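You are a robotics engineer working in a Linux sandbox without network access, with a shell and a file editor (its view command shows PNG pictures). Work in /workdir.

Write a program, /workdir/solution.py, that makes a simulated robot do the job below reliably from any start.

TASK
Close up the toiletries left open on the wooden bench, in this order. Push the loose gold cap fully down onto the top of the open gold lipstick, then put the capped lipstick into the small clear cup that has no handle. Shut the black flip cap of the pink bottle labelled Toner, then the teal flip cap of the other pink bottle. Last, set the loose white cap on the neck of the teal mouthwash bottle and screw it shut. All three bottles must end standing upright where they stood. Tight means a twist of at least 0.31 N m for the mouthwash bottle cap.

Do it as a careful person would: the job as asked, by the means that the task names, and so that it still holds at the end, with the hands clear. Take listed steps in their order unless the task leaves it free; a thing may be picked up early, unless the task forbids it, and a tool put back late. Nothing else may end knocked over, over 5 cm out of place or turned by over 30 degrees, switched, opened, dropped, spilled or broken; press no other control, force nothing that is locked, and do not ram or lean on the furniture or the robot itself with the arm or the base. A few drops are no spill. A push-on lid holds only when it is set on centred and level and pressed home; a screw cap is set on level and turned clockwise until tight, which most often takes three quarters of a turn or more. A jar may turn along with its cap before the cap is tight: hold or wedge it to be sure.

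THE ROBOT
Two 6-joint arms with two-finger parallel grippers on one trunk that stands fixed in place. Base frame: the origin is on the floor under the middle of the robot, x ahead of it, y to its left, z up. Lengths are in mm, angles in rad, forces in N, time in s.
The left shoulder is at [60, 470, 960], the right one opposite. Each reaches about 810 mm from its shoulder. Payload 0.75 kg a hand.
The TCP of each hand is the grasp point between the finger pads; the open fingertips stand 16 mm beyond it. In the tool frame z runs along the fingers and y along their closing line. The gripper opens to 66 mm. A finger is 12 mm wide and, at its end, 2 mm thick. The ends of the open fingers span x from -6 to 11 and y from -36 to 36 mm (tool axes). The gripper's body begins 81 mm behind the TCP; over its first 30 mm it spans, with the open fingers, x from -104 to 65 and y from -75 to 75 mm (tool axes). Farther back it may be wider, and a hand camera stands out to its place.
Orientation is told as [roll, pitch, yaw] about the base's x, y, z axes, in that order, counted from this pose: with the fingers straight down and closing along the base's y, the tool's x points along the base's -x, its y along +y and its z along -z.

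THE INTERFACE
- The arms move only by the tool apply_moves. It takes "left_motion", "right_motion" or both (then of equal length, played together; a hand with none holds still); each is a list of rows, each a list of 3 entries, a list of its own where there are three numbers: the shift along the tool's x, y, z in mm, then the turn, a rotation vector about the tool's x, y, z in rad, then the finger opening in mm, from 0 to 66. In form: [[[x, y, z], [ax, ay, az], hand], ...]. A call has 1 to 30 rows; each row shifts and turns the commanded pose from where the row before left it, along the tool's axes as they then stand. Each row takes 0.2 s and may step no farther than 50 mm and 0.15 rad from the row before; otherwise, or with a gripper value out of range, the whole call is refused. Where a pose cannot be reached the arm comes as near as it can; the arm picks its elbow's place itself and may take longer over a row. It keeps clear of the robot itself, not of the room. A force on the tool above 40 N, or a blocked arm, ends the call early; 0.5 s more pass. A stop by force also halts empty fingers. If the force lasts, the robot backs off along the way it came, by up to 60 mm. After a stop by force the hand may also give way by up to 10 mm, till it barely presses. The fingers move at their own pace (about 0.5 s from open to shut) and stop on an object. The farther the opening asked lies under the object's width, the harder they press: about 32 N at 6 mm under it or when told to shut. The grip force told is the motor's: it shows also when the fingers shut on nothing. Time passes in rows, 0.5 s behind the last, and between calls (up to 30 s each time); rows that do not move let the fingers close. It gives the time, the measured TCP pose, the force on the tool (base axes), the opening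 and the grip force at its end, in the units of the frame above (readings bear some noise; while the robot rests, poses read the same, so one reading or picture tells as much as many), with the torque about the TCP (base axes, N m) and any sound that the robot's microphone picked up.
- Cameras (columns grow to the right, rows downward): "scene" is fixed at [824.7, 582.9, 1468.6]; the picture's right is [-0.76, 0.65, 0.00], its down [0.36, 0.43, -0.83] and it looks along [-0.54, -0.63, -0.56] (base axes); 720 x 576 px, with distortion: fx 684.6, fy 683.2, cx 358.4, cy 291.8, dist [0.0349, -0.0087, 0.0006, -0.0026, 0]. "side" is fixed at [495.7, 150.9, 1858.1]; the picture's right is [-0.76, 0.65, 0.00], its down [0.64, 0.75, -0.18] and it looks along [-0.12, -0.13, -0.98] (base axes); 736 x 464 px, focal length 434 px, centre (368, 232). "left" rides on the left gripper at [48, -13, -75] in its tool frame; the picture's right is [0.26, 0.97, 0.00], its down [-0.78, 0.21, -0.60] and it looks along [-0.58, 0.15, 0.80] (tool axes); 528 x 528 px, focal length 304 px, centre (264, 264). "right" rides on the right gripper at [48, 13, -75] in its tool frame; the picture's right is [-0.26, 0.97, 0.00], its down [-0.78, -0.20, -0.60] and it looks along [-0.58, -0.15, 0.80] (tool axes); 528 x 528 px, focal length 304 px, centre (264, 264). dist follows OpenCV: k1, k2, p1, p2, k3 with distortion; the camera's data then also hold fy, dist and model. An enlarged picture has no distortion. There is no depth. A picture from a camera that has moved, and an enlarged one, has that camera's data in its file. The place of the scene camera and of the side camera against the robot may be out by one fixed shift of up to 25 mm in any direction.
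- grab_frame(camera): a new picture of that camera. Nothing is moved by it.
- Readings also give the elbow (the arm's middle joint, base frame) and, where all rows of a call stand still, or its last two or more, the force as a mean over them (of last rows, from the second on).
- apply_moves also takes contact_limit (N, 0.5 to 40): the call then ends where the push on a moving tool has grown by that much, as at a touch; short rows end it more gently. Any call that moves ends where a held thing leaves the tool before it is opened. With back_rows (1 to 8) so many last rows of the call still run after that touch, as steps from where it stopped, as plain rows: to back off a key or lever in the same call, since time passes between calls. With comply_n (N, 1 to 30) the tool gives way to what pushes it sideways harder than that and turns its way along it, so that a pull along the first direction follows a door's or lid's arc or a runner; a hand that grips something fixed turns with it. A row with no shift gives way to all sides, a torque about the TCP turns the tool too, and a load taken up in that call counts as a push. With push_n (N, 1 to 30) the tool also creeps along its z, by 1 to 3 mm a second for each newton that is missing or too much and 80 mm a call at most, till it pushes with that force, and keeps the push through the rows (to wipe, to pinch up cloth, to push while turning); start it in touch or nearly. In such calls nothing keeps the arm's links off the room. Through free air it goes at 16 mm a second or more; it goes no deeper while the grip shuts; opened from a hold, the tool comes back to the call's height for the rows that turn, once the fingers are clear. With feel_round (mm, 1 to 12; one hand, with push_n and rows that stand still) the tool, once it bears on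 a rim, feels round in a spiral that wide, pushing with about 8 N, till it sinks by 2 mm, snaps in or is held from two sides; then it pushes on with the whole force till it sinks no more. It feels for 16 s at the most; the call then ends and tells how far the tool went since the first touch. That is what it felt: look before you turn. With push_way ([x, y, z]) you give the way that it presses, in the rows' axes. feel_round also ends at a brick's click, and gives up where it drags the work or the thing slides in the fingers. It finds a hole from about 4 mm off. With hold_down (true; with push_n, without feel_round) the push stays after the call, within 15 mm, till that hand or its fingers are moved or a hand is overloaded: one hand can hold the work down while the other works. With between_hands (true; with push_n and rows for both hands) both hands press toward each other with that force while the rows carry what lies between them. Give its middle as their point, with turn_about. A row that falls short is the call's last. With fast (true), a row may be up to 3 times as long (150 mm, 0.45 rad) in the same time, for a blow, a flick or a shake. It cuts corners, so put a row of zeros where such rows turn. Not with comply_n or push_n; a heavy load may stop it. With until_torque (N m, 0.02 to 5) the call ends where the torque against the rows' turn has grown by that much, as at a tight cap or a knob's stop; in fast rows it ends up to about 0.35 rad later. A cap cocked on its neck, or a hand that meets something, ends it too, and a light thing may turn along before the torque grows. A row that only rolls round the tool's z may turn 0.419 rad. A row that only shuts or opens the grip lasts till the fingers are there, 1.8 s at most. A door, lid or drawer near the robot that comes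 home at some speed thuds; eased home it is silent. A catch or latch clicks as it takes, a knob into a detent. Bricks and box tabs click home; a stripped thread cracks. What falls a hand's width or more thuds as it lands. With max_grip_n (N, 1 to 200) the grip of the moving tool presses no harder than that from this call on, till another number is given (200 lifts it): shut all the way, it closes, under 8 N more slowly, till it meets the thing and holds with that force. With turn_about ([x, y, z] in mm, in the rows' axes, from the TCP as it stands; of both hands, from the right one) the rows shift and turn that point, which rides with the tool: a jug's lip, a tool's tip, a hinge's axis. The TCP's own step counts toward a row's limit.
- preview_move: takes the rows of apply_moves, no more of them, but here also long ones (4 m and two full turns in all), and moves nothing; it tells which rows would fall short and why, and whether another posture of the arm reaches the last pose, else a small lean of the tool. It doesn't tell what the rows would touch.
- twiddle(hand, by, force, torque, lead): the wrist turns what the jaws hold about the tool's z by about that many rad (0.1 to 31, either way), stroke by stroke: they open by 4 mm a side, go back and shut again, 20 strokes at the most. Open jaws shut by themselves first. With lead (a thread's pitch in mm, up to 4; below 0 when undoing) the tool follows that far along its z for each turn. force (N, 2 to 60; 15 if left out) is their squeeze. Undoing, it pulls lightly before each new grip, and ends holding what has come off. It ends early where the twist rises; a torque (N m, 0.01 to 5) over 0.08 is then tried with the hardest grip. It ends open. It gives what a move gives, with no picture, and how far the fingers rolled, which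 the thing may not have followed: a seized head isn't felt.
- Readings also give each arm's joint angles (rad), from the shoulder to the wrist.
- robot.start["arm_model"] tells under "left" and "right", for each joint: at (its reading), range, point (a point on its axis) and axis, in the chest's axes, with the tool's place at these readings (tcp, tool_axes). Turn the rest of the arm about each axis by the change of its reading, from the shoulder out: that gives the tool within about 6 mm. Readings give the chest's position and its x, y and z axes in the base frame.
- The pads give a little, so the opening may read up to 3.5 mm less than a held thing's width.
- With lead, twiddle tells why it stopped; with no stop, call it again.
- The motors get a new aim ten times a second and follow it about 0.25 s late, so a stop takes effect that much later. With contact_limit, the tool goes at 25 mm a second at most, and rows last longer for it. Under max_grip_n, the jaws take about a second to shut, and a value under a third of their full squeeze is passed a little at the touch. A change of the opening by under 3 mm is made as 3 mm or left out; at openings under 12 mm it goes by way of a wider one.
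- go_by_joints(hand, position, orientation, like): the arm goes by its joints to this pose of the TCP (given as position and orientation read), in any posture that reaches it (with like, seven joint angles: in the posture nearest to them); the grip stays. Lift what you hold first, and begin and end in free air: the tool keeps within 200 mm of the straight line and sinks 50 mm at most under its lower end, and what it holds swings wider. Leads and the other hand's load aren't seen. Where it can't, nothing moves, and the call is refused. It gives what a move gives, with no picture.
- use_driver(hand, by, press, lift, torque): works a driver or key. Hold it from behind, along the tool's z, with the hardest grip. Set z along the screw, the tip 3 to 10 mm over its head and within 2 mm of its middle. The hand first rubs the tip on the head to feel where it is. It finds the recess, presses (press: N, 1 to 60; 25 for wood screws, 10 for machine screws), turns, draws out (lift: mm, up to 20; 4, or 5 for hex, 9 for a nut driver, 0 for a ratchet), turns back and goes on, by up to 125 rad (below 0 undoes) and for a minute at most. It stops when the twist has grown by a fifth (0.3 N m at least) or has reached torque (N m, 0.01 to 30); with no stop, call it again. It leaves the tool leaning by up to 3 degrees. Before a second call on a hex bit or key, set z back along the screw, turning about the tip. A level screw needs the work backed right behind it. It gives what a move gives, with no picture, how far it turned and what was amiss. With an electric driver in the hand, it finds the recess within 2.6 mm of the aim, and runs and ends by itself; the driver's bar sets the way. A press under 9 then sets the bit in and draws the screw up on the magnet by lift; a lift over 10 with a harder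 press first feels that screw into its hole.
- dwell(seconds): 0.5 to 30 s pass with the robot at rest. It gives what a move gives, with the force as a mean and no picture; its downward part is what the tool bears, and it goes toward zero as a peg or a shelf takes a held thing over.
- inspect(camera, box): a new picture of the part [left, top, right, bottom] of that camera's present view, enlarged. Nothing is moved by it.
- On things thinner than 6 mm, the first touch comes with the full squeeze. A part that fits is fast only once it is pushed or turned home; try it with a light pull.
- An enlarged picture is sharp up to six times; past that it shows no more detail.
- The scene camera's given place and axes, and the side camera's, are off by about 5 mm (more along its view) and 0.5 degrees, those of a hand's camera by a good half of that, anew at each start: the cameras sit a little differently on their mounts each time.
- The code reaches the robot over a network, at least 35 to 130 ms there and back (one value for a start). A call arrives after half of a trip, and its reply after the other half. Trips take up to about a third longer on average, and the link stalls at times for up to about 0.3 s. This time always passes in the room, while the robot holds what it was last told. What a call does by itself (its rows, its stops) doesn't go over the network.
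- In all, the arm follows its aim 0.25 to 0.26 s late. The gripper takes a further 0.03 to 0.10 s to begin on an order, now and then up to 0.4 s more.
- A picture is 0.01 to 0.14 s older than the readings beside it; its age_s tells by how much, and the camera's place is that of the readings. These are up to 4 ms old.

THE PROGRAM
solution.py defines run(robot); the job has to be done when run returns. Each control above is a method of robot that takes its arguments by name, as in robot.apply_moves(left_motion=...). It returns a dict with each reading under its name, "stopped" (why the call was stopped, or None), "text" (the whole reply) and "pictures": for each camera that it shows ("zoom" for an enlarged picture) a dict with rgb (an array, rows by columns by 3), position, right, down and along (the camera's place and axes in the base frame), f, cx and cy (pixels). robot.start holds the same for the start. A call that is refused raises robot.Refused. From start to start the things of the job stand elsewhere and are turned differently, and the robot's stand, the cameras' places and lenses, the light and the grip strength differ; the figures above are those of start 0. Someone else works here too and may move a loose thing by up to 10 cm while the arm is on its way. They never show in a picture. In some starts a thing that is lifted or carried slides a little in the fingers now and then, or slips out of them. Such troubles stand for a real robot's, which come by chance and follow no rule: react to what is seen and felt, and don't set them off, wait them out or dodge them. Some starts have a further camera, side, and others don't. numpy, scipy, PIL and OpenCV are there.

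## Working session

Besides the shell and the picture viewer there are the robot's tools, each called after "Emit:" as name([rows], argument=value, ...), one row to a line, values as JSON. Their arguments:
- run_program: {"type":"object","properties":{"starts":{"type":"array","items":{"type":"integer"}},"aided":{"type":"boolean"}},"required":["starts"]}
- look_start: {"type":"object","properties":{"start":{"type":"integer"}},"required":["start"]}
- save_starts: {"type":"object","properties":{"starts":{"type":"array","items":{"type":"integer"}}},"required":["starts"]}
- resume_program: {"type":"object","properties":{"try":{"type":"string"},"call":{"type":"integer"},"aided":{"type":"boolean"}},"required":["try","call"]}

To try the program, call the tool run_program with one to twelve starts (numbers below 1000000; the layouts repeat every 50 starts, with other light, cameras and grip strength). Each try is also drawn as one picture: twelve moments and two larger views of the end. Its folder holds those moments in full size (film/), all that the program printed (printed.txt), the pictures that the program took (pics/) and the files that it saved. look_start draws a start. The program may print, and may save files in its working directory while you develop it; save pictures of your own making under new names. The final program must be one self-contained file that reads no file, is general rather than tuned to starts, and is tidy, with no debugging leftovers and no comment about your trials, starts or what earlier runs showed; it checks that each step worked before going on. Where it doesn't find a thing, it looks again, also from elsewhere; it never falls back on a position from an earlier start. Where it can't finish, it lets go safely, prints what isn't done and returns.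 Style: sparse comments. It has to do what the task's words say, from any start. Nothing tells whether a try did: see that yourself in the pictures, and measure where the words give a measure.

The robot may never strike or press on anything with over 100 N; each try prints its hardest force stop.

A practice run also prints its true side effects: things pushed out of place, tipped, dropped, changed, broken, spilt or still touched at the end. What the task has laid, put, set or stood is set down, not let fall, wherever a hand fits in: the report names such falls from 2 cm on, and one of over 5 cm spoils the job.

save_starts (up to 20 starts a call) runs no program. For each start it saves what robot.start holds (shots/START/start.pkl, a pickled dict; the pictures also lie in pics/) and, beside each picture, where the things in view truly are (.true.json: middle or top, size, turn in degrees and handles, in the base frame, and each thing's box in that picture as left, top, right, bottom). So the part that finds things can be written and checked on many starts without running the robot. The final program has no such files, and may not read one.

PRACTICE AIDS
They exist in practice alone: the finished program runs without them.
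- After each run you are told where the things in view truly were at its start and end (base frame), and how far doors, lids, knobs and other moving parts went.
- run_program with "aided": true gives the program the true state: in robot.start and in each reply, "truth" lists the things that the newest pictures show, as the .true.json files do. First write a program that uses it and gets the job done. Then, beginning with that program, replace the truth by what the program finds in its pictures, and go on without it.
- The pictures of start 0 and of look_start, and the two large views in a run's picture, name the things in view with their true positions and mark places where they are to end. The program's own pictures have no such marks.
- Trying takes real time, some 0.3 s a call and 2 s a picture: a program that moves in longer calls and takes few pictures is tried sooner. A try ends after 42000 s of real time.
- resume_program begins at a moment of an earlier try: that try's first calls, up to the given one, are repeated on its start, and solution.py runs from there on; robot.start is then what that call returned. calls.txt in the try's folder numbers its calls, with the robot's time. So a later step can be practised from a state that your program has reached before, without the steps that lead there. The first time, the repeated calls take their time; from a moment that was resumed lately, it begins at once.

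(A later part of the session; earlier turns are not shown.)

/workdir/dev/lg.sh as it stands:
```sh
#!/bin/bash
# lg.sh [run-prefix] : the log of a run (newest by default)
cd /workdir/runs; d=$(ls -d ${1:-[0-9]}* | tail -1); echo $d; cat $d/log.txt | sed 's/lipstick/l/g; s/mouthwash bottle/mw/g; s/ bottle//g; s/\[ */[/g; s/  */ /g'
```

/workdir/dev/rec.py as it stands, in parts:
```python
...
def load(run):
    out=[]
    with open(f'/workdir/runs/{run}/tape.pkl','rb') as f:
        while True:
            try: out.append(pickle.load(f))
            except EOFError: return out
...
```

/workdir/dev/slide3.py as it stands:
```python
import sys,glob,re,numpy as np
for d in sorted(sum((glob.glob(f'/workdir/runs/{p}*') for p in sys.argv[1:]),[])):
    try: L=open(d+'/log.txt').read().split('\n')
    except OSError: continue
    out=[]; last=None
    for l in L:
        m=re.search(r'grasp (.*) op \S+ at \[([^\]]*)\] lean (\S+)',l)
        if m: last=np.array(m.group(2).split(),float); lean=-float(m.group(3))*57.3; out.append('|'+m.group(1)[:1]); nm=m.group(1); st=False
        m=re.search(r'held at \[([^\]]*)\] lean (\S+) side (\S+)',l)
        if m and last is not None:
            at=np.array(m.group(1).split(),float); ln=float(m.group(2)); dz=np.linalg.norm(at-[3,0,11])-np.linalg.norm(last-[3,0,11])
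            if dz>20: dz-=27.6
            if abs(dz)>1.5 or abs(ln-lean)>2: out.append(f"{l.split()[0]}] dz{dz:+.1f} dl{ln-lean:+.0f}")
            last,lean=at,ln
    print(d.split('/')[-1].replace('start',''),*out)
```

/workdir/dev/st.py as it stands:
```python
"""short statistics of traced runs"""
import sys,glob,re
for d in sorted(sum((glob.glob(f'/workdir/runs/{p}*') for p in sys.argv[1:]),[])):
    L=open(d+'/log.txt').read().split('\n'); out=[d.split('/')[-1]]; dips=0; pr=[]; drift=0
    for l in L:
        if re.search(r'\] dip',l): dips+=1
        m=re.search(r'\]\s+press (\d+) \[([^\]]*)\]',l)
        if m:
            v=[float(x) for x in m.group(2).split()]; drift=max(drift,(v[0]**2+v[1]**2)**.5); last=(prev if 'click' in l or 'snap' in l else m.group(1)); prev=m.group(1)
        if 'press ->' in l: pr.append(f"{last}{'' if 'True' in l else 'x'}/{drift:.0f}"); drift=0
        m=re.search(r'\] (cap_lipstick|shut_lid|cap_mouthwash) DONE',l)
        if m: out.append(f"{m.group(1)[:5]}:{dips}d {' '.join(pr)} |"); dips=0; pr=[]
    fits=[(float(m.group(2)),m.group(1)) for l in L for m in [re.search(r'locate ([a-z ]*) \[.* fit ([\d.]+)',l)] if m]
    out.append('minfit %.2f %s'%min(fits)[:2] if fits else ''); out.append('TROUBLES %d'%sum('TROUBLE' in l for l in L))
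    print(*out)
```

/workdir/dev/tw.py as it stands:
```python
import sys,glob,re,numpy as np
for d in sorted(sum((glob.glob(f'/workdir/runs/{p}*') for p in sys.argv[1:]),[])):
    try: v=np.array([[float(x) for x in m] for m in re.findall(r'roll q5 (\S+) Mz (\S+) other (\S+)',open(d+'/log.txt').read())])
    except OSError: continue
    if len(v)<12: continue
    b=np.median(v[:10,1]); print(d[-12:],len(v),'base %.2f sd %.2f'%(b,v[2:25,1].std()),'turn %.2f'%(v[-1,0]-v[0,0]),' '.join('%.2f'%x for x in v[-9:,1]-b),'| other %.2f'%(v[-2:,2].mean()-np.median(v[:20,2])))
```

Emit:
run_program(starts=[204581,69439,512300,88801,743302,156103,929204,34705])

```text
start 204581: the program ran to its end; ended at 587 s after 332 calls; force stops 0; side effects: none; picture: runs/042_start204581/film.png
truly, at the start (base frame, mm): lipstick middle [522.0, -16.0, 884.0], turned 156.0 degrees; rinsing cup middle [501.0, 251.0, 898.0], turned -170.0 degrees; toner bottle lid middle [613.0, -70.0, 1009.0], turned to 100.0 degrees (shut 0.0, open 150.0); cleanser bottle lid middle [546.0, -300.0, 1016.0], turned to 100.0 degrees (shut 0.0, open 150.0); mouthwash bottle middle [590.0, -219.0, 934.0], turned 171.0 degrees; mouthwash bottle cap middle [430.0, -290.0, 858.0], turned 90.0 degrees; cleanser bottle middle [570.0, -300.0, 924.0], turned 90.0 degrees; bangle middle [670.0, 410.0, 853.0], turned 90.0 degrees; toner bottle middle [590.0, -70.0, 921.0], turned -90.0 degrees; press-on nail stand middle [680.0, 550.0, 861.0], turned -90.0 degrees; bangle middle [670.0, 335.0, 853.0], turned 90.0 degrees; lipstick cap middle [470.0, 120.0, 873.0], turned 90.0 degrees; press-on nail stand middle [680.0, 680.0, 861.0], turned -90.0 degrees
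truly, at the end (base frame, mm): lipstick middle [513.0, 240.0, 889.0], turned 173.0 degrees; rinsing cup middle [501.0, 251.0, 898.0], turned -170.0 degrees; toner bottle lid middle [589.0, -70.0, 995.0], turned to -0.0 degrees (shut 0.0, open 150.0); cleanser bottle lid middle [571.0, -300.0, 1002.0], turned to -0.0 degrees (shut 0.0, open 150.0); mouthwash bottle middle [589.0, -219.0, 934.0], turned 172.0 degrees; lipstick cap middle [513.0, 240.0, 906.0], turned 92.0 degrees; cleanser bottle middle [570.0, -300.0, 925.0], turned 90.0 degrees; mouthwash bottle cap middle [589.0, -219.0, 1014.0], turned -170.0 degrees
truly, parts that move: toner bottle lid turns from 0 (shut) to 150 (open) degrees: 100 at the start, -0 to 100 on the way, -0 at the end; cleanser bottle lid turns from 0 (shut) to 150 (open) degrees: 100 at the start, -0 to 100 on the way, -0 at the end; bath thermometer power button slides from 0 (shut) to 2 (open) mm: -0 at the start, -0 to -0 on the way, -0 at the end; wax heater dial turns from 0 (shut) to 140 (open) degrees: 0 at the start, 0 to 0 on the way, 0 at the end; label printer print button slides from 0 (shut) to 2 (open) mm: -0 at the start, -0 to -0 on the way, -0 at the end; steriliser box start button slides from 0 (shut) to 2 (open) mm: -0 at the start, -0 to -0 on the way, -0 at the end; ultrasonic cleaner start button slides from 0 (shut) to 2 (open) mm: -0 at the start, -0 to -0 on the way, -0 at the end; brush washer power button slides from 0 (shut) to 2 (open) mm: -0 at the start, -0 to -0 on the way, -0 at the end
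All done.

start 69439: the program ran to its end; ended at 538 s after 326 calls; force stops 0; side effects: none; picture: runs/042_start69439/film.png
truly, at the start (base frame, mm): lipstick middle [494.0, 135.0, 884.0], turned 91.0 degrees; rinsing cup middle [512.0, 298.0, 898.0], turned -29.0 degrees; toner bottle lid middle [563.0, -20.0, 1009.0], turned to 100.0 degrees (shut 0.0, open 150.0); cleanser bottle lid middle [496.0, -250.0, 1016.0], turned to 100.0 degrees (shut 0.0, open 150.0); mouthwash bottle middle [441.0, -168.0, 934.0], turned -94.0 degrees; mouthwash bottle cap middle [380.0, -240.0, 858.0], turned 90.0 degrees; lipstick cap middle [420.0, 170.0, 873.0], turned 90.0 degrees; cleanser bottle middle [520.0, -250.0, 924.0], turned 90.0 degrees; toner bottle middle [540.0, -20.0, 921.0], turned -90.0 degrees; nail buffer middle [610.0, -160.0, 861.0], turned 82.0 degrees; bath thermometer power button middle [585.0, 122.0, 865.0], slid to -0.0 (shut 0.0, open 2.0); bath thermometer middle [585.0, 40.0, 857.0], turned -90.0 degrees; blusher brush middle [600.0, -390.0, 863.0], turned 95.0 degrees
truly, at the end (base frame, mm): lipstick middle [519.0, 296.0, 889.0], turned 107.0 degrees; rinsing cup middle [512.0, 298.0, 898.0], turned -29.0 degrees; toner bottle lid middle [539.0, -20.0, 995.0], turned to -0.0 degrees (shut 0.0, open 150.0); cleanser bottle lid middle [521.0, -250.0, 1002.0], turned to -0.0 degrees (shut 0.0, open 150.0); mouthwash bottle middle [439.0, -170.0, 934.0], turned -94.0 degrees; mouthwash bottle cap middle [439.0, -170.0, 1014.0], turned -151.0 degrees; lipstick cap middle [519.0, 296.0, 906.0], turned 109.0 degrees; cleanser bottle middle [520.0, -250.0, 925.0], turned 90.0 degrees; blusher brush middle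 [600.0, -390.0, 863.0], turned 95.0 degrees; bangle middle [620.0, 460.0, 853.0], turned 90.0 degrees; bangle middle [620.0, 385.0, 853.0], turned 90.0 degrees; rechargeable battery middle [600.0, -627.0, 857.0], turned 90.0 degrees
truly, parts that move: toner bottle lid turns from 0 (shut) to 150 (open) degrees: 100 at the start, -0 to 100 on the way, -0 at the end; cleanser bottle lid turns from 0 (shut) to 150 (open) degrees: 100 at the start, -0 to 100 on the way, -0 at the end; bath thermometer power button slides from 0 (shut) to 2 (open) mm: -0 at the start, -0 to -0 on the way, -0 at the end; wax heater dial turns from 0 (shut) to 140 (open) degrees: 0 at the start, 0 to 0 on the way, 0 at the end; label printer print button slides from 0 (shut) to 2 (open) mm: -0 at the start, -0 to -0 on the way, -0 at the end; steriliser box start button slides from 0 (shut) to 2 (open) mm: -0 at the start, -0 to -0 on the way, -0 at the end; brush washer power button slides from 0 (shut) to 2 (open) mm: -0 at the start, -0 to -0 on the way, -0 at the end; steriliser box lid turns from 0 (shut) to 105 (open) degrees: -0 at the start, -0 to -0 on the way, -0 at the end
All done.

start 512300: the program ran to its end; ended at 526 s after 307 calls; force stops 0; side effects: none; picture: runs/042_start512300/film.png
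truly, at the start (base frame, mm): lipstick middle [403.0, 67.0, 884.0], turned -78.0 degrees; rinsing cup middle [539.0, 305.0, 898.0], turned -80.0 degrees; toner bottle lid middle [563.0, 30.0, 1009.0], turned to 100.0 degrees (shut 0.0, open 150.0); cleanser bottle lid middle [496.0, -200.0, 1016.0], turned to 100.0 degrees (shut 0.0, open 150.0); mouthwash bottle middle [332.0, -113.0, 934.0], turned -174.0 degrees; mouthwash bottle cap middle [380.0, -190.0, 858.0], turned 90.0 degrees; cleanser bottle middle [520.0, -200.0, 924.0], turned 90.0 degrees; lipstick cap middle [420.0, 220.0, 873.0], turned 90.0 degrees; toner bottle middle [540.0, 30.0, 921.0], turned -90.0 degrees; nail buffer middle [610.0, -110.0, 861.0], turned 82.0 degrees; blusher brush middle [600.0, -340.0, 863.0], turned 95.0 degrees; bath thermometer power button middle [585.0, 172.0, 865.0], slid to -0.0 (shut 0.0, open 2.0); bath thermometer middle [585.0, 90.0, 857.0], turned -90.0 degrees
truly, at the end (base frame, mm): lipstick middle [540.0, 304.0, 889.0], turned -47.0 degrees; rinsing cup middle [539.0, 305.0, 898.0], turned -80.0 degrees; toner bottle lid middle [539.0, 30.0, 995.0], turned to -0.0 degrees (shut 0.0, open 150.0); cleanser bottle lid middle [521.0, -200.0, 1002.0], turned to -0.0 degrees (shut 0.0, open 150.0); mouthwash bottle middle [331.0, -114.0, 934.0], turned -173.0 degrees; lipstick cap middle [540.0, 304.0, 906.0], turned 107.0 degrees; mouthwash bottle cap middle [331.0, -114.0, 1014.0], turned 176.0 degrees; cleanser bottle middle [520.0, -200.0, 925.0], turned 90.0 degrees; rechargeable battery middle [600.0, -577.0, 857.0], turned 90.0 degrees; rechargeable battery middle [600.0, -603.0, 857.0], turned 90.0 degrees; bangle middle [620.0, 435.0, 853.0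], turned 90.0 degrees; bangle middle [620.0, 510.0, 853.0], turned 90.0 degrees; blusher brush middle [600.0, -340.0, 863.0], turned 95.0 degrees; rechargeable battery middle [600.0, -629.0, 857.0], turned 90.0 degrees
truly, parts that move: toner bottle lid turns from 0 (shut) to 150 (open) degrees: 100 at the start, -0 to 100 on the way, -0 at the end; cleanser bottle lid turns from 0 (shut) to 150 (open) degrees: 100 at the start, -0 to 100 on the way, -0 at the end; bath thermometer power button slides from 0 (shut) to 2 (open) mm: -0 at the start, -0 to -0 on the way, -0 at the end; wax heater dial turns from 0 (shut) to 140 (open) degrees: 0 at the start, 0 to 0 on the way, 0 at the end; label printer print button slides from 0 (shut) to 2 (open) mm: -0 at the start, -0 to -0 on the way, -0 at the end; steriliser box start button slides from 0 (shut) to 2 (open) mm: -0 at the start, -0 to -0 on the way, -0 at the end; brush washer power button slides from 0 (shut) to 2 (open) mm: -0 at the start, -0 to -0 on the way, -0 at the end; steriliser box lid turns from 0 (shut) to 105 (open) degrees: -0 at the start, -0 to -0 on the way, -0 at the end
All done.

start 88801: the program ran to its end; ended at 575 s after 340 calls; force stops 0; side effects: none; picture: runs/042_start88801/film.png
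truly, at the start (base frame, mm): lipstick middle [522.0, 58.0, 884.0], turned 151.0 degrees; rinsing cup middle [523.0, 277.0, 898.0], turned -149.0 degrees; toner bottle lid middle [613.0, -20.0, 1009.0], turned to 100.0 degrees (shut 0.0, open 150.0); cleanser bottle lid middle [546.0, -250.0, 1016.0], turned to 100.0 degrees (shut 0.0, open 150.0); mouthwash bottle middle [394.0, 2.0, 934.0], turned -107.0 degrees; mouthwash bottle cap middle [430.0, -240.0, 858.0], turned 90.0 degrees; cleanser bottle middle [570.0, -250.0, 924.0], turned 90.0 degrees; toner bottle middle [590.0, -20.0, 921.0], turned -90.0 degrees; lipstick cap middle [470.0, 170.0, 873.0], turned 90.0 degrees
truly, at the end (base frame, mm): lipstick middle [538.0, 271.0, 889.0], turned 168.0 degrees; rinsing cup middle [523.0, 277.0, 898.0], turned -149.0 degrees; toner bottle lid middle [589.0, -20.0, 995.0], turned to -0.0 degrees (shut 0.0, open 150.0); cleanser bottle lid middle [570.0, -250.0, 1002.0], turned to -0.0 degrees (shut 0.0, open 150.0); mouthwash bottle middle [390.0, -2.0, 934.0], turned -102.0 degrees; lipstick cap middle [538.0, 271.0, 906.0], turned 104.0 degrees; cleanser bottle middle [570.0, -250.0, 924.0], turned 90.0 degrees
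truly, parts that move: toner bottle lid turns from 0 (shut) to 150 (open) degrees: 100 at the start, -0 to 100 on the way, -0 at the end; cleanser bottle lid turns from 0 (shut) to 150 (open) degrees: 100 at the start, -0 to 100 on the way, -0 at the end; bath thermometer power button slides from 0 (shut) to 2 (open) mm: -0 at the start, -0 to -0 on the way, -0 at the end; wax heater dial turns from 0 (shut) to 140 (open) degrees: 0 at the start, 0 to 0 on the way, 0 at the end; label printer print button slides from 0 (shut) to 2 (open) mm: -0 at the start, -0 to -0 on the way, -0 at the end; ultrasonic cleaner start button slides from 0 (shut) to 2 (open) mm: -0 at the start, -0 to -0 on the way, -0 at the end; steriliser box start button slides from 0 (shut) to 2 (open) mm: -0 at the start, -0 to -0 on the way, -0 at the end; brush washer power button slides from 0 (shut) to 2 (open) mm: -0 at the start, -0 to -0 on the way, -0 at the end
All done.

start 743302: the program ran to its end; ended at 606 s after 349 calls; force stops 0; side effects: none; picture: runs/042_start743302/film.png
truly, at the start (base frame, mm): lipstick middle [366.0, 93.0, 884.0], turned 58.0 degrees; rinsing cup middle [536.0, 259.0, 898.0], turned -135.0 degrees; toner bottle lid middle [613.0, -20.0, 1009.0], turned to 100.0 degrees (shut 0.0, open 150.0); cleanser bottle lid middle [546.0, -250.0, 1016.0], turned to 100.0 degrees (shut 0.0, open 150.0); mouthwash bottle middle [515.0, -47.0, 934.0], turned 21.0 degrees; lipstick cap middle [470.0, 170.0, 873.0], turned 90.0 degrees; mouthwash bottle cap middle [430.0, -240.0, 858.0], turned 90.0 degrees; cleanser bottle middle [570.0, -250.0, 924.0], turned 90.0 degrees; toner bottle middle [590.0, -20.0, 921.0], turned -90.0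 degrees
truly, at the end (base frame, mm): lipstick middle [539.0, 257.0, 889.0], turned 84.0 degrees; rinsing cup middle [536.0, 259.0, 898.0], turned -135.0 degrees; toner bottle lid middle [589.0, -20.0, 995.0], turned to -0.0 degrees (shut 0.0, open 150.0); cleanser bottle lid middle [571.0, -250.0, 1002.0], turned to -0.0 degrees (shut 0.0, open 150.0); mouthwash bottle middle [514.0, -53.0, 934.0], turned 25.0 degrees; lipstick cap middle [539.0, 257.0, 906.0], turned 102.0 degrees; cleanser bottle middle [570.0, -250.0, 925.0], turned 90.0 degrees
truly, parts that move: toner bottle lid turns from 0 (shut) to 150 (open) degrees: 100 at the start, -0 to 100 on the way, -0 at the end; cleanser bottle lid turns from 0 (shut) to 150 (open) degrees: 100 at the start, -0 to 100 on the way, -0 at the end; bath thermometer power button slides from 0 (shut) to 2 (open) mm: -0 at the start, -0 to -0 on the way, -0 at the end; wax heater dial turns from 0 (shut) to 140 (open) degrees: 0 at the start, 0 to 0 on the way, 0 at the end; label printer print button slides from 0 (shut) to 2 (open) mm: -0 at the start, -0 to -0 on the way, -0 at the end; steriliser box start button slides from 0 (shut) to 2 (open) mm: -0 at the start, -0 to -0 on the way, -0 at the end; ultrasonic cleaner start button slides from 0 (shut) to 2 (open) mm: -0 at the start, -0 to -0 on the way, -0 at the end; brush washer power button slides from 0 (shut) to 2 (open) mm: -0 at the start, -0 to -0 on the way, -0 at the end
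All done.

start 156103: the program ran to its end; ended at 594 s after 334 calls; force stops 0; side effects: none; picture: runs/042_start156103/film.png
truly, at the start (base frame, mm): lipstick middle [506.0, 89.0, 884.0], turned 38.0 degrees; rinsing cup middle [488.0, 249.0, 898.0], turned -176.0 degrees; toner bottle lid middle [563.0, -70.0, 1009.0], turned to 100.0 degrees (shut 0.0, open 150.0); cleanser bottle lid middle [496.0, -300.0, 1016.0], turned to 100.0 degrees (shut 0.0, open 150.0); mouthwash bottle middle [504.0, -186.0, 934.0], turned 60.0 degrees; lipstick cap middle [420.0, 120.0, 873.0], turned 90.0 degrees; mouthwash bottle cap middle [380.0, -290.0, 858.0], turned 90.0 degrees; cleanser bottle middle [520.0, -300.0, 924.0], turned 90.0 degrees; toner bottle middle [540.0, -70.0, 921.0], turned -90.0 degrees; bath thermometer power button middle [585.0, 72.0, 865.0], slid to -0.0 (shut 0.0, open 2.0); bath thermometer middle [585.0, -10.0, 857.0], turned -90.0 degrees; nail buffer middle [610.0, -210.0, 861.0], turned 82.0 degrees
truly, at the end (base frame, mm): lipstick middle [499.0, 243.0, 889.0], turned 51.0 degrees; rinsing cup middle [488.0, 249.0, 898.0], turned -176.0 degrees; toner bottle lid middle [539.0, -70.0, 995.0], turned to -0.0 degrees (shut 0.0, open 150.0); cleanser bottle lid middle [521.0, -300.0, 1002.0], turned to -0.0 degrees (shut 0.0, open 150.0); mouthwash bottle middle [501.0, -187.0, 934.0], turned 60.0 degrees; cleanser bottle middle [520.0, -300.0, 925.0], turned 90.0 degrees; mouthwash bottle cap middle [501.0, -187.0, 1014.0], turned -169.0 degrees; lipstick cap middle [499.0, 243.0, 906.0], turned 106.0 degrees; blusher brush middle [600.0, -440.0, 863.0], turned 95.0 degrees; bangle middle [620.0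, 410.0, 853.0], turned 90.0 degrees; press-on nail stand middle [630.0, 550.0, 861.0], turned -90.0 degrees
truly, parts that move: toner bottle lid turns from 0 (shut) to 150 (open) degrees: 100 at the start, -0 to 100 on the way, -0 at the end; cleanser bottle lid turns from 0 (shut) to 150 (open) degrees: 100 at the start, -0 to 100 on the way, -0 at the end; bath thermometer power button slides from 0 (shut) to 2 (open) mm: -0 at the start, -0 to -0 on the way, -0 at the end; wax heater dial turns from 0 (shut) to 140 (open) degrees: 0 at the start, 0 to 0 on the way, 0 at the end; label printer print button slides from 0 (shut) to 2 (open) mm: -0 at the start, -0 to -0 on the way, -0 at the end; steriliser box start button slides from 0 (shut) to 2 (open) mm: -0 at the start, -0 to -0 on the way, -0 at the end; steriliser box lid turns from 0 (shut) to 105 (open) degrees: -0 at the start, -0 to -0 on the way, -0 at the end; brush washer power button slides from 0 (shut) to 2 (open) mm: -0 at the start, -0 to -0 on the way, -0 at the end
All done.

start 929204: the program ran to its end; ended at 555 s after 322 calls; force stops 0; side effects: none; picture: runs/042_start929204/film.png
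truly, at the start (base frame, mm): lipstick middle [487.0, 49.0, 884.0], turned 28.0 degrees; rinsing cup middle [489.0, 233.0, 898.0], turned -171.0 degrees; toner bottle lid middle [563.0, -20.0, 1009.0], turned to 100.0 degrees (shut 0.0, open 150.0); cleanser bottle lid middle [496.0, -250.0, 1016.0], turned to 100.0 degrees (shut 0.0, open 150.0); mouthwash bottle middle [383.0, -30.0, 934.0], turned -140.0 degrees; mouthwash bottle cap middle [380.0, -240.0, 858.0], turned 90.0 degrees; lipstick cap middle [420.0, 170.0, 873.0], turned 90.0 degrees; cleanser bottle middle [520.0, -250.0, 924.0], turned 90.0 degrees; toner bottle middle [540.0, -20.0, 921.0], turned -90.0 degrees; bath thermometer power button middle [585.0, 122.0, 865.0], slid to -0.0 (shut 0.0, open 2.0); bath thermometer middle [585.0, 40.0, 857.0], turned -90.0 degrees; nail buffer middle [610.0, -160.0, 861.0], turned 82.0 degrees; blusher brush middle [600.0, -390.0, 863.0], turned 95.0 degrees
truly, at the end (base frame, mm): lipstick middle [498.0, 228.0, 889.0], turned 43.0 degrees; rinsing cup middle [489.0, 233.0, 898.0], turned -171.0 degrees; toner bottle lid middle [539.0, -20.0, 995.0], turned to -0.0 degrees (shut 0.0, open 150.0); cleanser bottle lid middle [521.0, -250.0, 1002.0], turned to -0.0 degrees (shut 0.0, open 150.0); mouthwash bottle middle [384.0, -33.0, 934.0], turned -140.0 degrees; cleanser bottle middle [520.0, -250.0, 925.0], turned 90.0 degrees; lipstick cap middle [498.0, 228.0, 906.0], turned 69.0 degrees; blusher brush middle [600.0, -390.0, 863.0], turned 95.0 degrees; bangle middle [620.0, 460.0, 853.0], turned 90.0 degrees; bangle middle [620.0, 385.0, 853.0], turned 90.0 degrees; rechargeable battery middle [600.0, -627.0, 857.0], turned 90.0 degrees;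 press-on nail stand middle [630.0, 600.0, 861.0], turned -90.0 degrees; rechargeable battery middle [600.0, -653.0, 857.0], turned 90.0 degrees
truly, parts that move: toner bottle lid turns from 0 (shut) to 150 (open) degrees: 100 at the start, -0 to 100 on the way, -0 at the end; cleanser bottle lid turns from 0 (shut) to 150 (open) degrees: 100 at the start, -0 to 100 on the way, -0 at the end; bath thermometer power button slides from 0 (shut) to 2 (open) mm: -0 at the start, -0 to -0 on the way, -0 at the end; wax heater dial turns from 0 (shut) to 140 (open) degrees: 0 at the start, 0 to 0 on the way, 0 at the end; label printer print button slides from 0 (shut) to 2 (open) mm: -0 at the start, -0 to -0 on the way, -0 at the end; steriliser box start button slides from 0 (shut) to 2 (open) mm: -0 at the start, -0 to -0 on the way, -0 at the end; brush washer power button slides from 0 (shut) to 2 (open) mm: -0 at the start, -0 to -0 on the way, -0 at the end; steriliser box lid turns from 0 (shut) to 105 (open) degrees: -0 at the start, -0 to -0 on the way, -0 at the end
All done.

start 34705: the program ran to its end; ended at 634 s after 383 calls; force stops 0; side effects: none; picture: runs/042_start34705/film.png
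truly, at the start (base frame, mm): lipstick middle [525.0, 95.0, 884.0], turned 10.0 degrees; rinsing cup middle [372.0, 276.0, 898.0], turned 11.0 degrees; toner bottle lid middle [563.0, -20.0, 1009.0], turned to 100.0 degrees (shut 0.0, open 150.0); cleanser bottle lid middle [496.0, -250.0, 1016.0], turned to 100.0 degrees (shut 0.0, open 150.0); mouthwash bottle middle [487.0, -91.0, 934.0], turned 172.0 degrees; mouthwash bottle cap middle [380.0, -240.0, 858.0], turned 90.0 degrees; cleanser bottle middle [520.0, -250.0, 924.0], turned 90.0 degrees; toner bottle middle [540.0, -20.0, 921.0], turned -90.0 degrees; nail buffer middle [610.0, -160.0, 861.0], turned 82.0 degrees; blusher brush middle [600.0, -390.0, 863.0], turned 95.0 degrees; lipstick cap middle [420.0, 170.0, 873.0], turned 90.0 degrees
truly, at the end (base frame, mm): lipstick middle [381.0, 270.0, 889.0], turned 17.0 degrees; rinsing cup middle [372.0, 276.0, 898.0], turned 11.0 degrees; toner bottle lid middle [539.0, -20.0, 995.0], turned to -0.0 degrees (shut 0.0, open 150.0); cleanser bottle lid middle [521.0, -250.0, 1002.0], turned to -0.0 degrees (shut 0.0, open 150.0); mouthwash bottle middle [480.0, -89.0, 934.0], turned 171.0 degrees; lipstick cap middle [381.0, 270.0, 906.0], turned 73.0 degrees; cleanser bottle middle [520.0, -250.0, 925.0], turned 90.0 degrees; blusher brush middle [600.0, -390.0, 863.0], turned 95.0 degrees; bangle middle [620.0, 460.0, 853.0], turned 90.0 degrees; rechargeable battery middle [600.0, -627.0, 857.0], turned 90.0 degrees; bangle middle [620.0, 385.0, 853.0], turned 90.0 degrees; mouthwash bottle cap middle [480.0, -89.0, 1014.0], turned -166.0 degrees; rechargeable battery middle [600.0, -653.0, 857.0], turned 90.0 degrees
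truly, parts that move: toner bottle lid turns from 0 (shut) to 150 (open) degrees: 100 at the start, -0 to 100 on the way, -0 at the end; cleanser bottle lid turns from 0 (shut) to 150 (open) degrees: 100 at the start, -0 to 100 on the way, -0 at the end; bath thermometer power button slides from 0 (shut) to 2 (open) mm: -0 at the start, -0 to -0 on the way, -0 at the end; wax heater dial turns from 0 (shut) to 140 (open) degrees: 0 at the start, 0 to 0 on the way, 0 at the end; label printer print button slides from 0 (shut) to 2 (open) mm: -0 at the start, -0 to -0 on the way, -0 at the end; steriliser box start button slides from 0 (shut) to 2 (open) mm: -0 at the start, -0 to -0 on the way, -0 at the end; brush washer power button slides from 0 (shut) to 2 (open) mm: -0 at the start, -0 to -0 on the way, -0 at the end; steriliser box lid turns from 0 (shut) to 105 (open) degrees: -0 at the start, -0 to -0 on the way, -0 at the end
All done.
```

```bash
cd /workdir/dev; python3 st.py 042 | cut -c1-200; python3 tw.py 042; python3 slide3.py 042
```

```text
042_start156103 cap_l:1d 11/1 | shut_:1d 15/2 | shut_:1d 11/1 | cap_m:1d 4x/1 | minfit 0.49 mouthwash bottle TROUBLES 0
042_start204581 cap_l:1d 7/2 | shut_:1d 7/3 | shut_:1d 7/0 | cap_m:1d 4x/0 | minfit 0.53 mouthwash bottle TROUBLES 0
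042_start34705 cap_l:1d 11/3 | shut_:1d 7/2 | shut_:1d 15/2 | cap_m:2d 4x/1 | minfit 0.47 mouthwash bottle TROUBLES 0
042_start512300 cap_l:1d 7/1 | shut_:1d 9/3 | shut_:1d 15/1 | cap_m:1d 4x/0 | minfit 0.57 mouthwash bottle TROUBLES 0
042_start69439 cap_l:1d 5/2 | shut_:1d 5/2 | shut_:1d 11/1 | cap_m:1d 4x/0 | minfit 0.48 mouthwash bottle TROUBLES 0
042_start743302 cap_l:1d 3/1 | shut_:1d 9/4 | shut_:1d 13/1 | cap_m:2d 4x/0 | minfit 0.45 mouthwash bottle TROUBLES 0
042_start88801 cap_l:1d 9/1 | shut_:1d 7/3 | shut_:1d 13/2 | cap_m:1d 4x/1 | minfit 0.61 mouthwash bottle TROUBLES 0
042_start929204 cap_l:1d 3/1 | shut_:1d 7/3 | shut_:1d 9/1 | cap_m:1d 4x/0 | minfit 0.56 mouthwash bottle TROUBLES 0
_start156103 37 base 0.06 sd 0.02 turn 4.46 0.02 0.01 0.14 0.20 0.28 0.37 0.44 0.46 0.58 | other -0.48
_start204581 38 base 0.09 sd 0.02 turn 4.61 -0.04 0.09 0.33 0.39 0.46 0.43 0.36 0.33 0.51 | other -0.28
2_start34705 43 base 0.08 sd 0.03 turn 4.77 0.41 0.48 0.42 0.36 0.31 0.19 0.43 0.39 0.48 | other -0.34
_start512300 37 base 0.07 sd 0.02 turn 4.47 -0.01 0.00 0.12 0.21 0.30 0.34 0.40 0.47 0.54 | other -0.46
2_start69439 45 base 0.08 sd 0.02 turn -0.07 0.29 0.44 0.45 0.48 0.50 0.45 -0.07 0.42 0.50 | other -0.18
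_start743302 35 base 0.07 sd 0.02 turn 4.45 -0.01 -0.08 0.01 -0.01 0.07 0.30 0.37 0.46 0.51 | other -0.42
2_start88801 40 base 0.08 sd 0.03 turn 4.62 0.20 0.26 0.35 0.39 0.38 0.47 0.48 0.48 0.60 | other -0.43
_start929204 41 base 0.07 sd 0.02 turn 4.66 0.26 0.38 0.43 0.39 0.34 0.20 0.43 0.42 0.51 | other -0.46
042_156103 |l |m |m
042_204581 |l |m |m
042_34705 |l |m |m
042_512300 |l |m |m
042_69439 |l |m |m
042_743302 |l |m |m
042_88801 |l |m |m
042_929204 |l |m [207] dz+4.2 dl+2 |m
```

```bash
cd /workdir/dev; ./lg.sh 042_start34705 | grep "\] roll" | tail -15; ./lg.sh 042_start69439 | grep "\] roll\|release\|settle" | tail -22 | cut -c1-120; python3 - <<'E'
from rec import load
T=load('042_start34705')
for n,(nm,kw,r) in enumerate(T):
    if nm=='apply_moves' and 355<n<370: k=list(kw)[0]; print(n,k,len(kw[k]),[round(x,3) for x in kw[k][0][1]],r['left_joint angles'],r['right_joint angles'])
E
```

```text
[345 579] roll q5 1.57 Mz 0.11 other -0.09 op 28.2 [439.5 -129.8 1013.1] 
[346 580] roll q5 1.72 Mz 0.07 other -0.07 op 28.2 [439.4 -129.8 1013.1] 
[347 581] roll q5 1.84 Mz 0.26 other -0.1 op 28.2 [439.4 -129.8 1013. ] 
[348 582] roll q5 1.89 Mz 0.25 other -0.2 op 28.2 [439.4 -129.8 1013.1] 
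[349 583] roll q5 1.93 Mz 0.33 other -0.25 op 28.2 [439.4 -129.8 1013.1] 
[350 584] roll q5 1.98 Mz 0.47 other -0.35 op 28.2 [439.3 -129.8 1013. ] 
[351 584] roll q5 2.03 Mz 0.49 other -0.39 op 28.2 [439.3 -129.7 1013. ] 
[352 585] roll q5 2.08 Mz 0.56 other -0.35 op 28.2 [439.3 -129.7 1013. ] 
[353 586] roll q5 2.12 Mz 0.5 other -0.3 op 28.3 [439.2 -129.4 1012.9] 
[354 587] roll q5 2.18 Mz 0.45 other -0.3 op 28.3 [439.4 -129. 1012.5] 
[355 587] roll q5 2.23 Mz 0.39 other -0.23 op 28.3 [439.4 -128.9 1012.5] 
[356 588] roll q5 2.29 Mz 0.27 other -0.16 op 28.1 [439.5 -128.7 1012.2] 
[357 589] roll q5 2.33 Mz 0.51 other -0.34 op 27.9 [439.6 -128.6 1012.1] 
[358 590] roll q5 2.37 Mz 0.47 other -0.35 op 27.8 [439.5 -128.5 1012. ] 
[359 590] roll q5 2.42 Mz 0.56 other -0.35 op 27.8 [439.5 -128.5 1012. ] 
[279 464] roll q5 1.70 Mz 0.1 other -0.06 op 28.1 [436.6 -166.5 1010.7] 
[280 465] roll q5 1.84 Mz 0.03 other -0.08 op 28.1 [436.8 -166.6 1010.6] 
[281 466] roll q5 1.98 Mz 0.12 other -0.09 op 28.1 [436.7 -166.6 1010.5] 
[282 467] roll q5 2.11 Mz 0.25 other -0.22 op 28.1 [436.7 -166.6 1010.5] 
[283 468] roll q5 2.16 Mz 0.29 other -0.25 op 28.1 [436.7 -166.5 1010.5] 
[284 468] roll q5 2.20 Mz 0.39 other -0.3 op 28.1 [436.8 -166.5 1010.4] 
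[285 469] roll q5 2.25 Mz 0.44 other -0.3 op 27.8 [436.7 -166.4 1010.4] 
[286 470] roll q5 2.30 Mz 0.37 other -0.25 op 27.8 [436.7 -166.2 1010.5] 
[287 471] roll q5 2.34 Mz 0.52 other -0.29 op 27.8 [436.7 -166.2 1010.4] 
[288 471] roll q5 2.39 Mz 0.53 other -0.43 op 27.8 [436.6 -166.1 1010.3] 
[289 472] roll q5 2.44 Mz 0.56 other -0.37 op 27.8 [436.6 -165.7 1010.2] 
[290 473] roll q5 2.49 Mz 0.58 other -0.33 op 27.8 [436.3 -165.5 1010.2] 
[291 474] roll q5 2.54 Mz 0.53 other -0.36 op 28.1 [436.1 -165.3 1010.2] 
[293 476] release op 44.9 
[295 484] roll q5 -2.45 Mz 0.01 other -0.03 op 44.9 [436. -164.2 1008.7] 
[305 500] settle r to [437.6 -166.5 164. ] miss [0.8 0.6 0.8] ang 0.3 
[308 503] roll q5 -2.48 Mz 0.5 other -0.19 op 27.8 [436.7 -166.2 1014.6] 
[309 504] roll q5 -2.43 Mz 0.58 other -0.32 op 27.8 [436.1 -166.8 1014.4] 
[311 506] release op 44.9 
[315 517] release op 66.0 
[321 527] release op 66.0 
[326 538] release op 56.8 
356 right_motion 1 [-0.0, -0.0, 0.05] [1.082, 0.782, 0.0, 1.295, 0.794, -0.391, -0.761] [0.757, 0.595, 0.0, 0.822, -0.061, 1.712, 2.285]
357 right_motion 1 [-0.0, -0.0, 0.05] [1.082, 0.782, 0.0, 1.295, 0.794, -0.391, -0.761] [0.757, 0.595, 0.0, 0.822, -0.061, 1.712, 2.332]
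358 right_motion 1 [0.0, -0.0, 0.05] [1.082, 0.782, 0.0, 1.295, 0.794, -0.391, -0.761] [0.757, 0.595, 0.0, 0.822, -0.061, 1.71, 2.374]
359 right_motion 1 [-0.0, 0.0, 0.05] [1.082, 0.782, 0.0, 1.295, 0.794, -0.391, -0.763] [0.757, 0.595, 0.0, 0.824, -0.061, 1.71, 2.417]
360 right_motion 3 [-0.007, 0.006, -0.023] [1.084, 0.782, 0.0, 1.295, 0.794, -0.391, -0.761] [0.757, 0.595, 0.0, 0.824, -0.061, 1.712, 2.412]
361 right_motion 2 [0.0, 0.0, 0.0] [1.084, 0.782, 0.0, 1.295, 0.794, -0.391, -0.759] [0.757, 0.595, 0.0, 0.824, -0.061, 1.712, 2.412]
362 right_motion 7 [0.009, -0.011, -0.001] [1.084, 0.782, 0.0, 1.295, 0.794, -0.391, -0.757] [0.757, 0.628, 0.0, 0.653, -0.061, 1.847, 2.416]
363 right_motion 19 [-0.01, 0.012, -0.0] [1.082, 0.782, 0.0, 1.295, 0.794, -0.391, -0.757] [0.019, -0.463, 0.0, 1.724, -0.056, 1.614, 0.012]
364 left_motion 7 [0.004, -0.052, 0.002] [1.082, 0.766, 0.0, 1.286, 0.813, -0.389, -0.784] [0.019, -0.463, 0.0, 1.724, -0.056, 1.614, 0.012]
365 left_motion 5 [0.0, -0.014, 0.005] [1.082, 0.766, 0.0, 1.293, 0.808, -0.389, -0.773] [0.019, -0.464, 0.0, 1.726, -0.056, 1.614, 0.012]
366 left_motion 5 [0.001, -0.031, -0.003] [1.084, 0.764, 0.0, 1.29, 0.819, -0.386, -0.784] [0.019, -0.464, 0.0, 1.726, -0.056, 1.614, 0.012]
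367 left_motion 5 [0.002, 0.002, 0.004] [1.084, 0.764, 0.0, 1.295, 0.846, -0.379, -0.808] [0.019, -0.464, 0.0, 1.728, -0.056, 1.613, 0.012]
368 left_motion 14 [-0.01, -0.008, -0.01] [1.005, 0.737, 0.0, 1.358, 0.803, -0.398, -0.766] [0.019, -0.466, 0.0, 1.728, -0.056, 1.613, 0.012]
369 left_motion 7 [-0.005, 0.03, -0.002] [1.005, 0.745, 0.0, 1.361, 0.752, -0.41, -0.716] [0.019, -0.466, 0.0, 1.73, -0.056, 1.613, 0.012]
```

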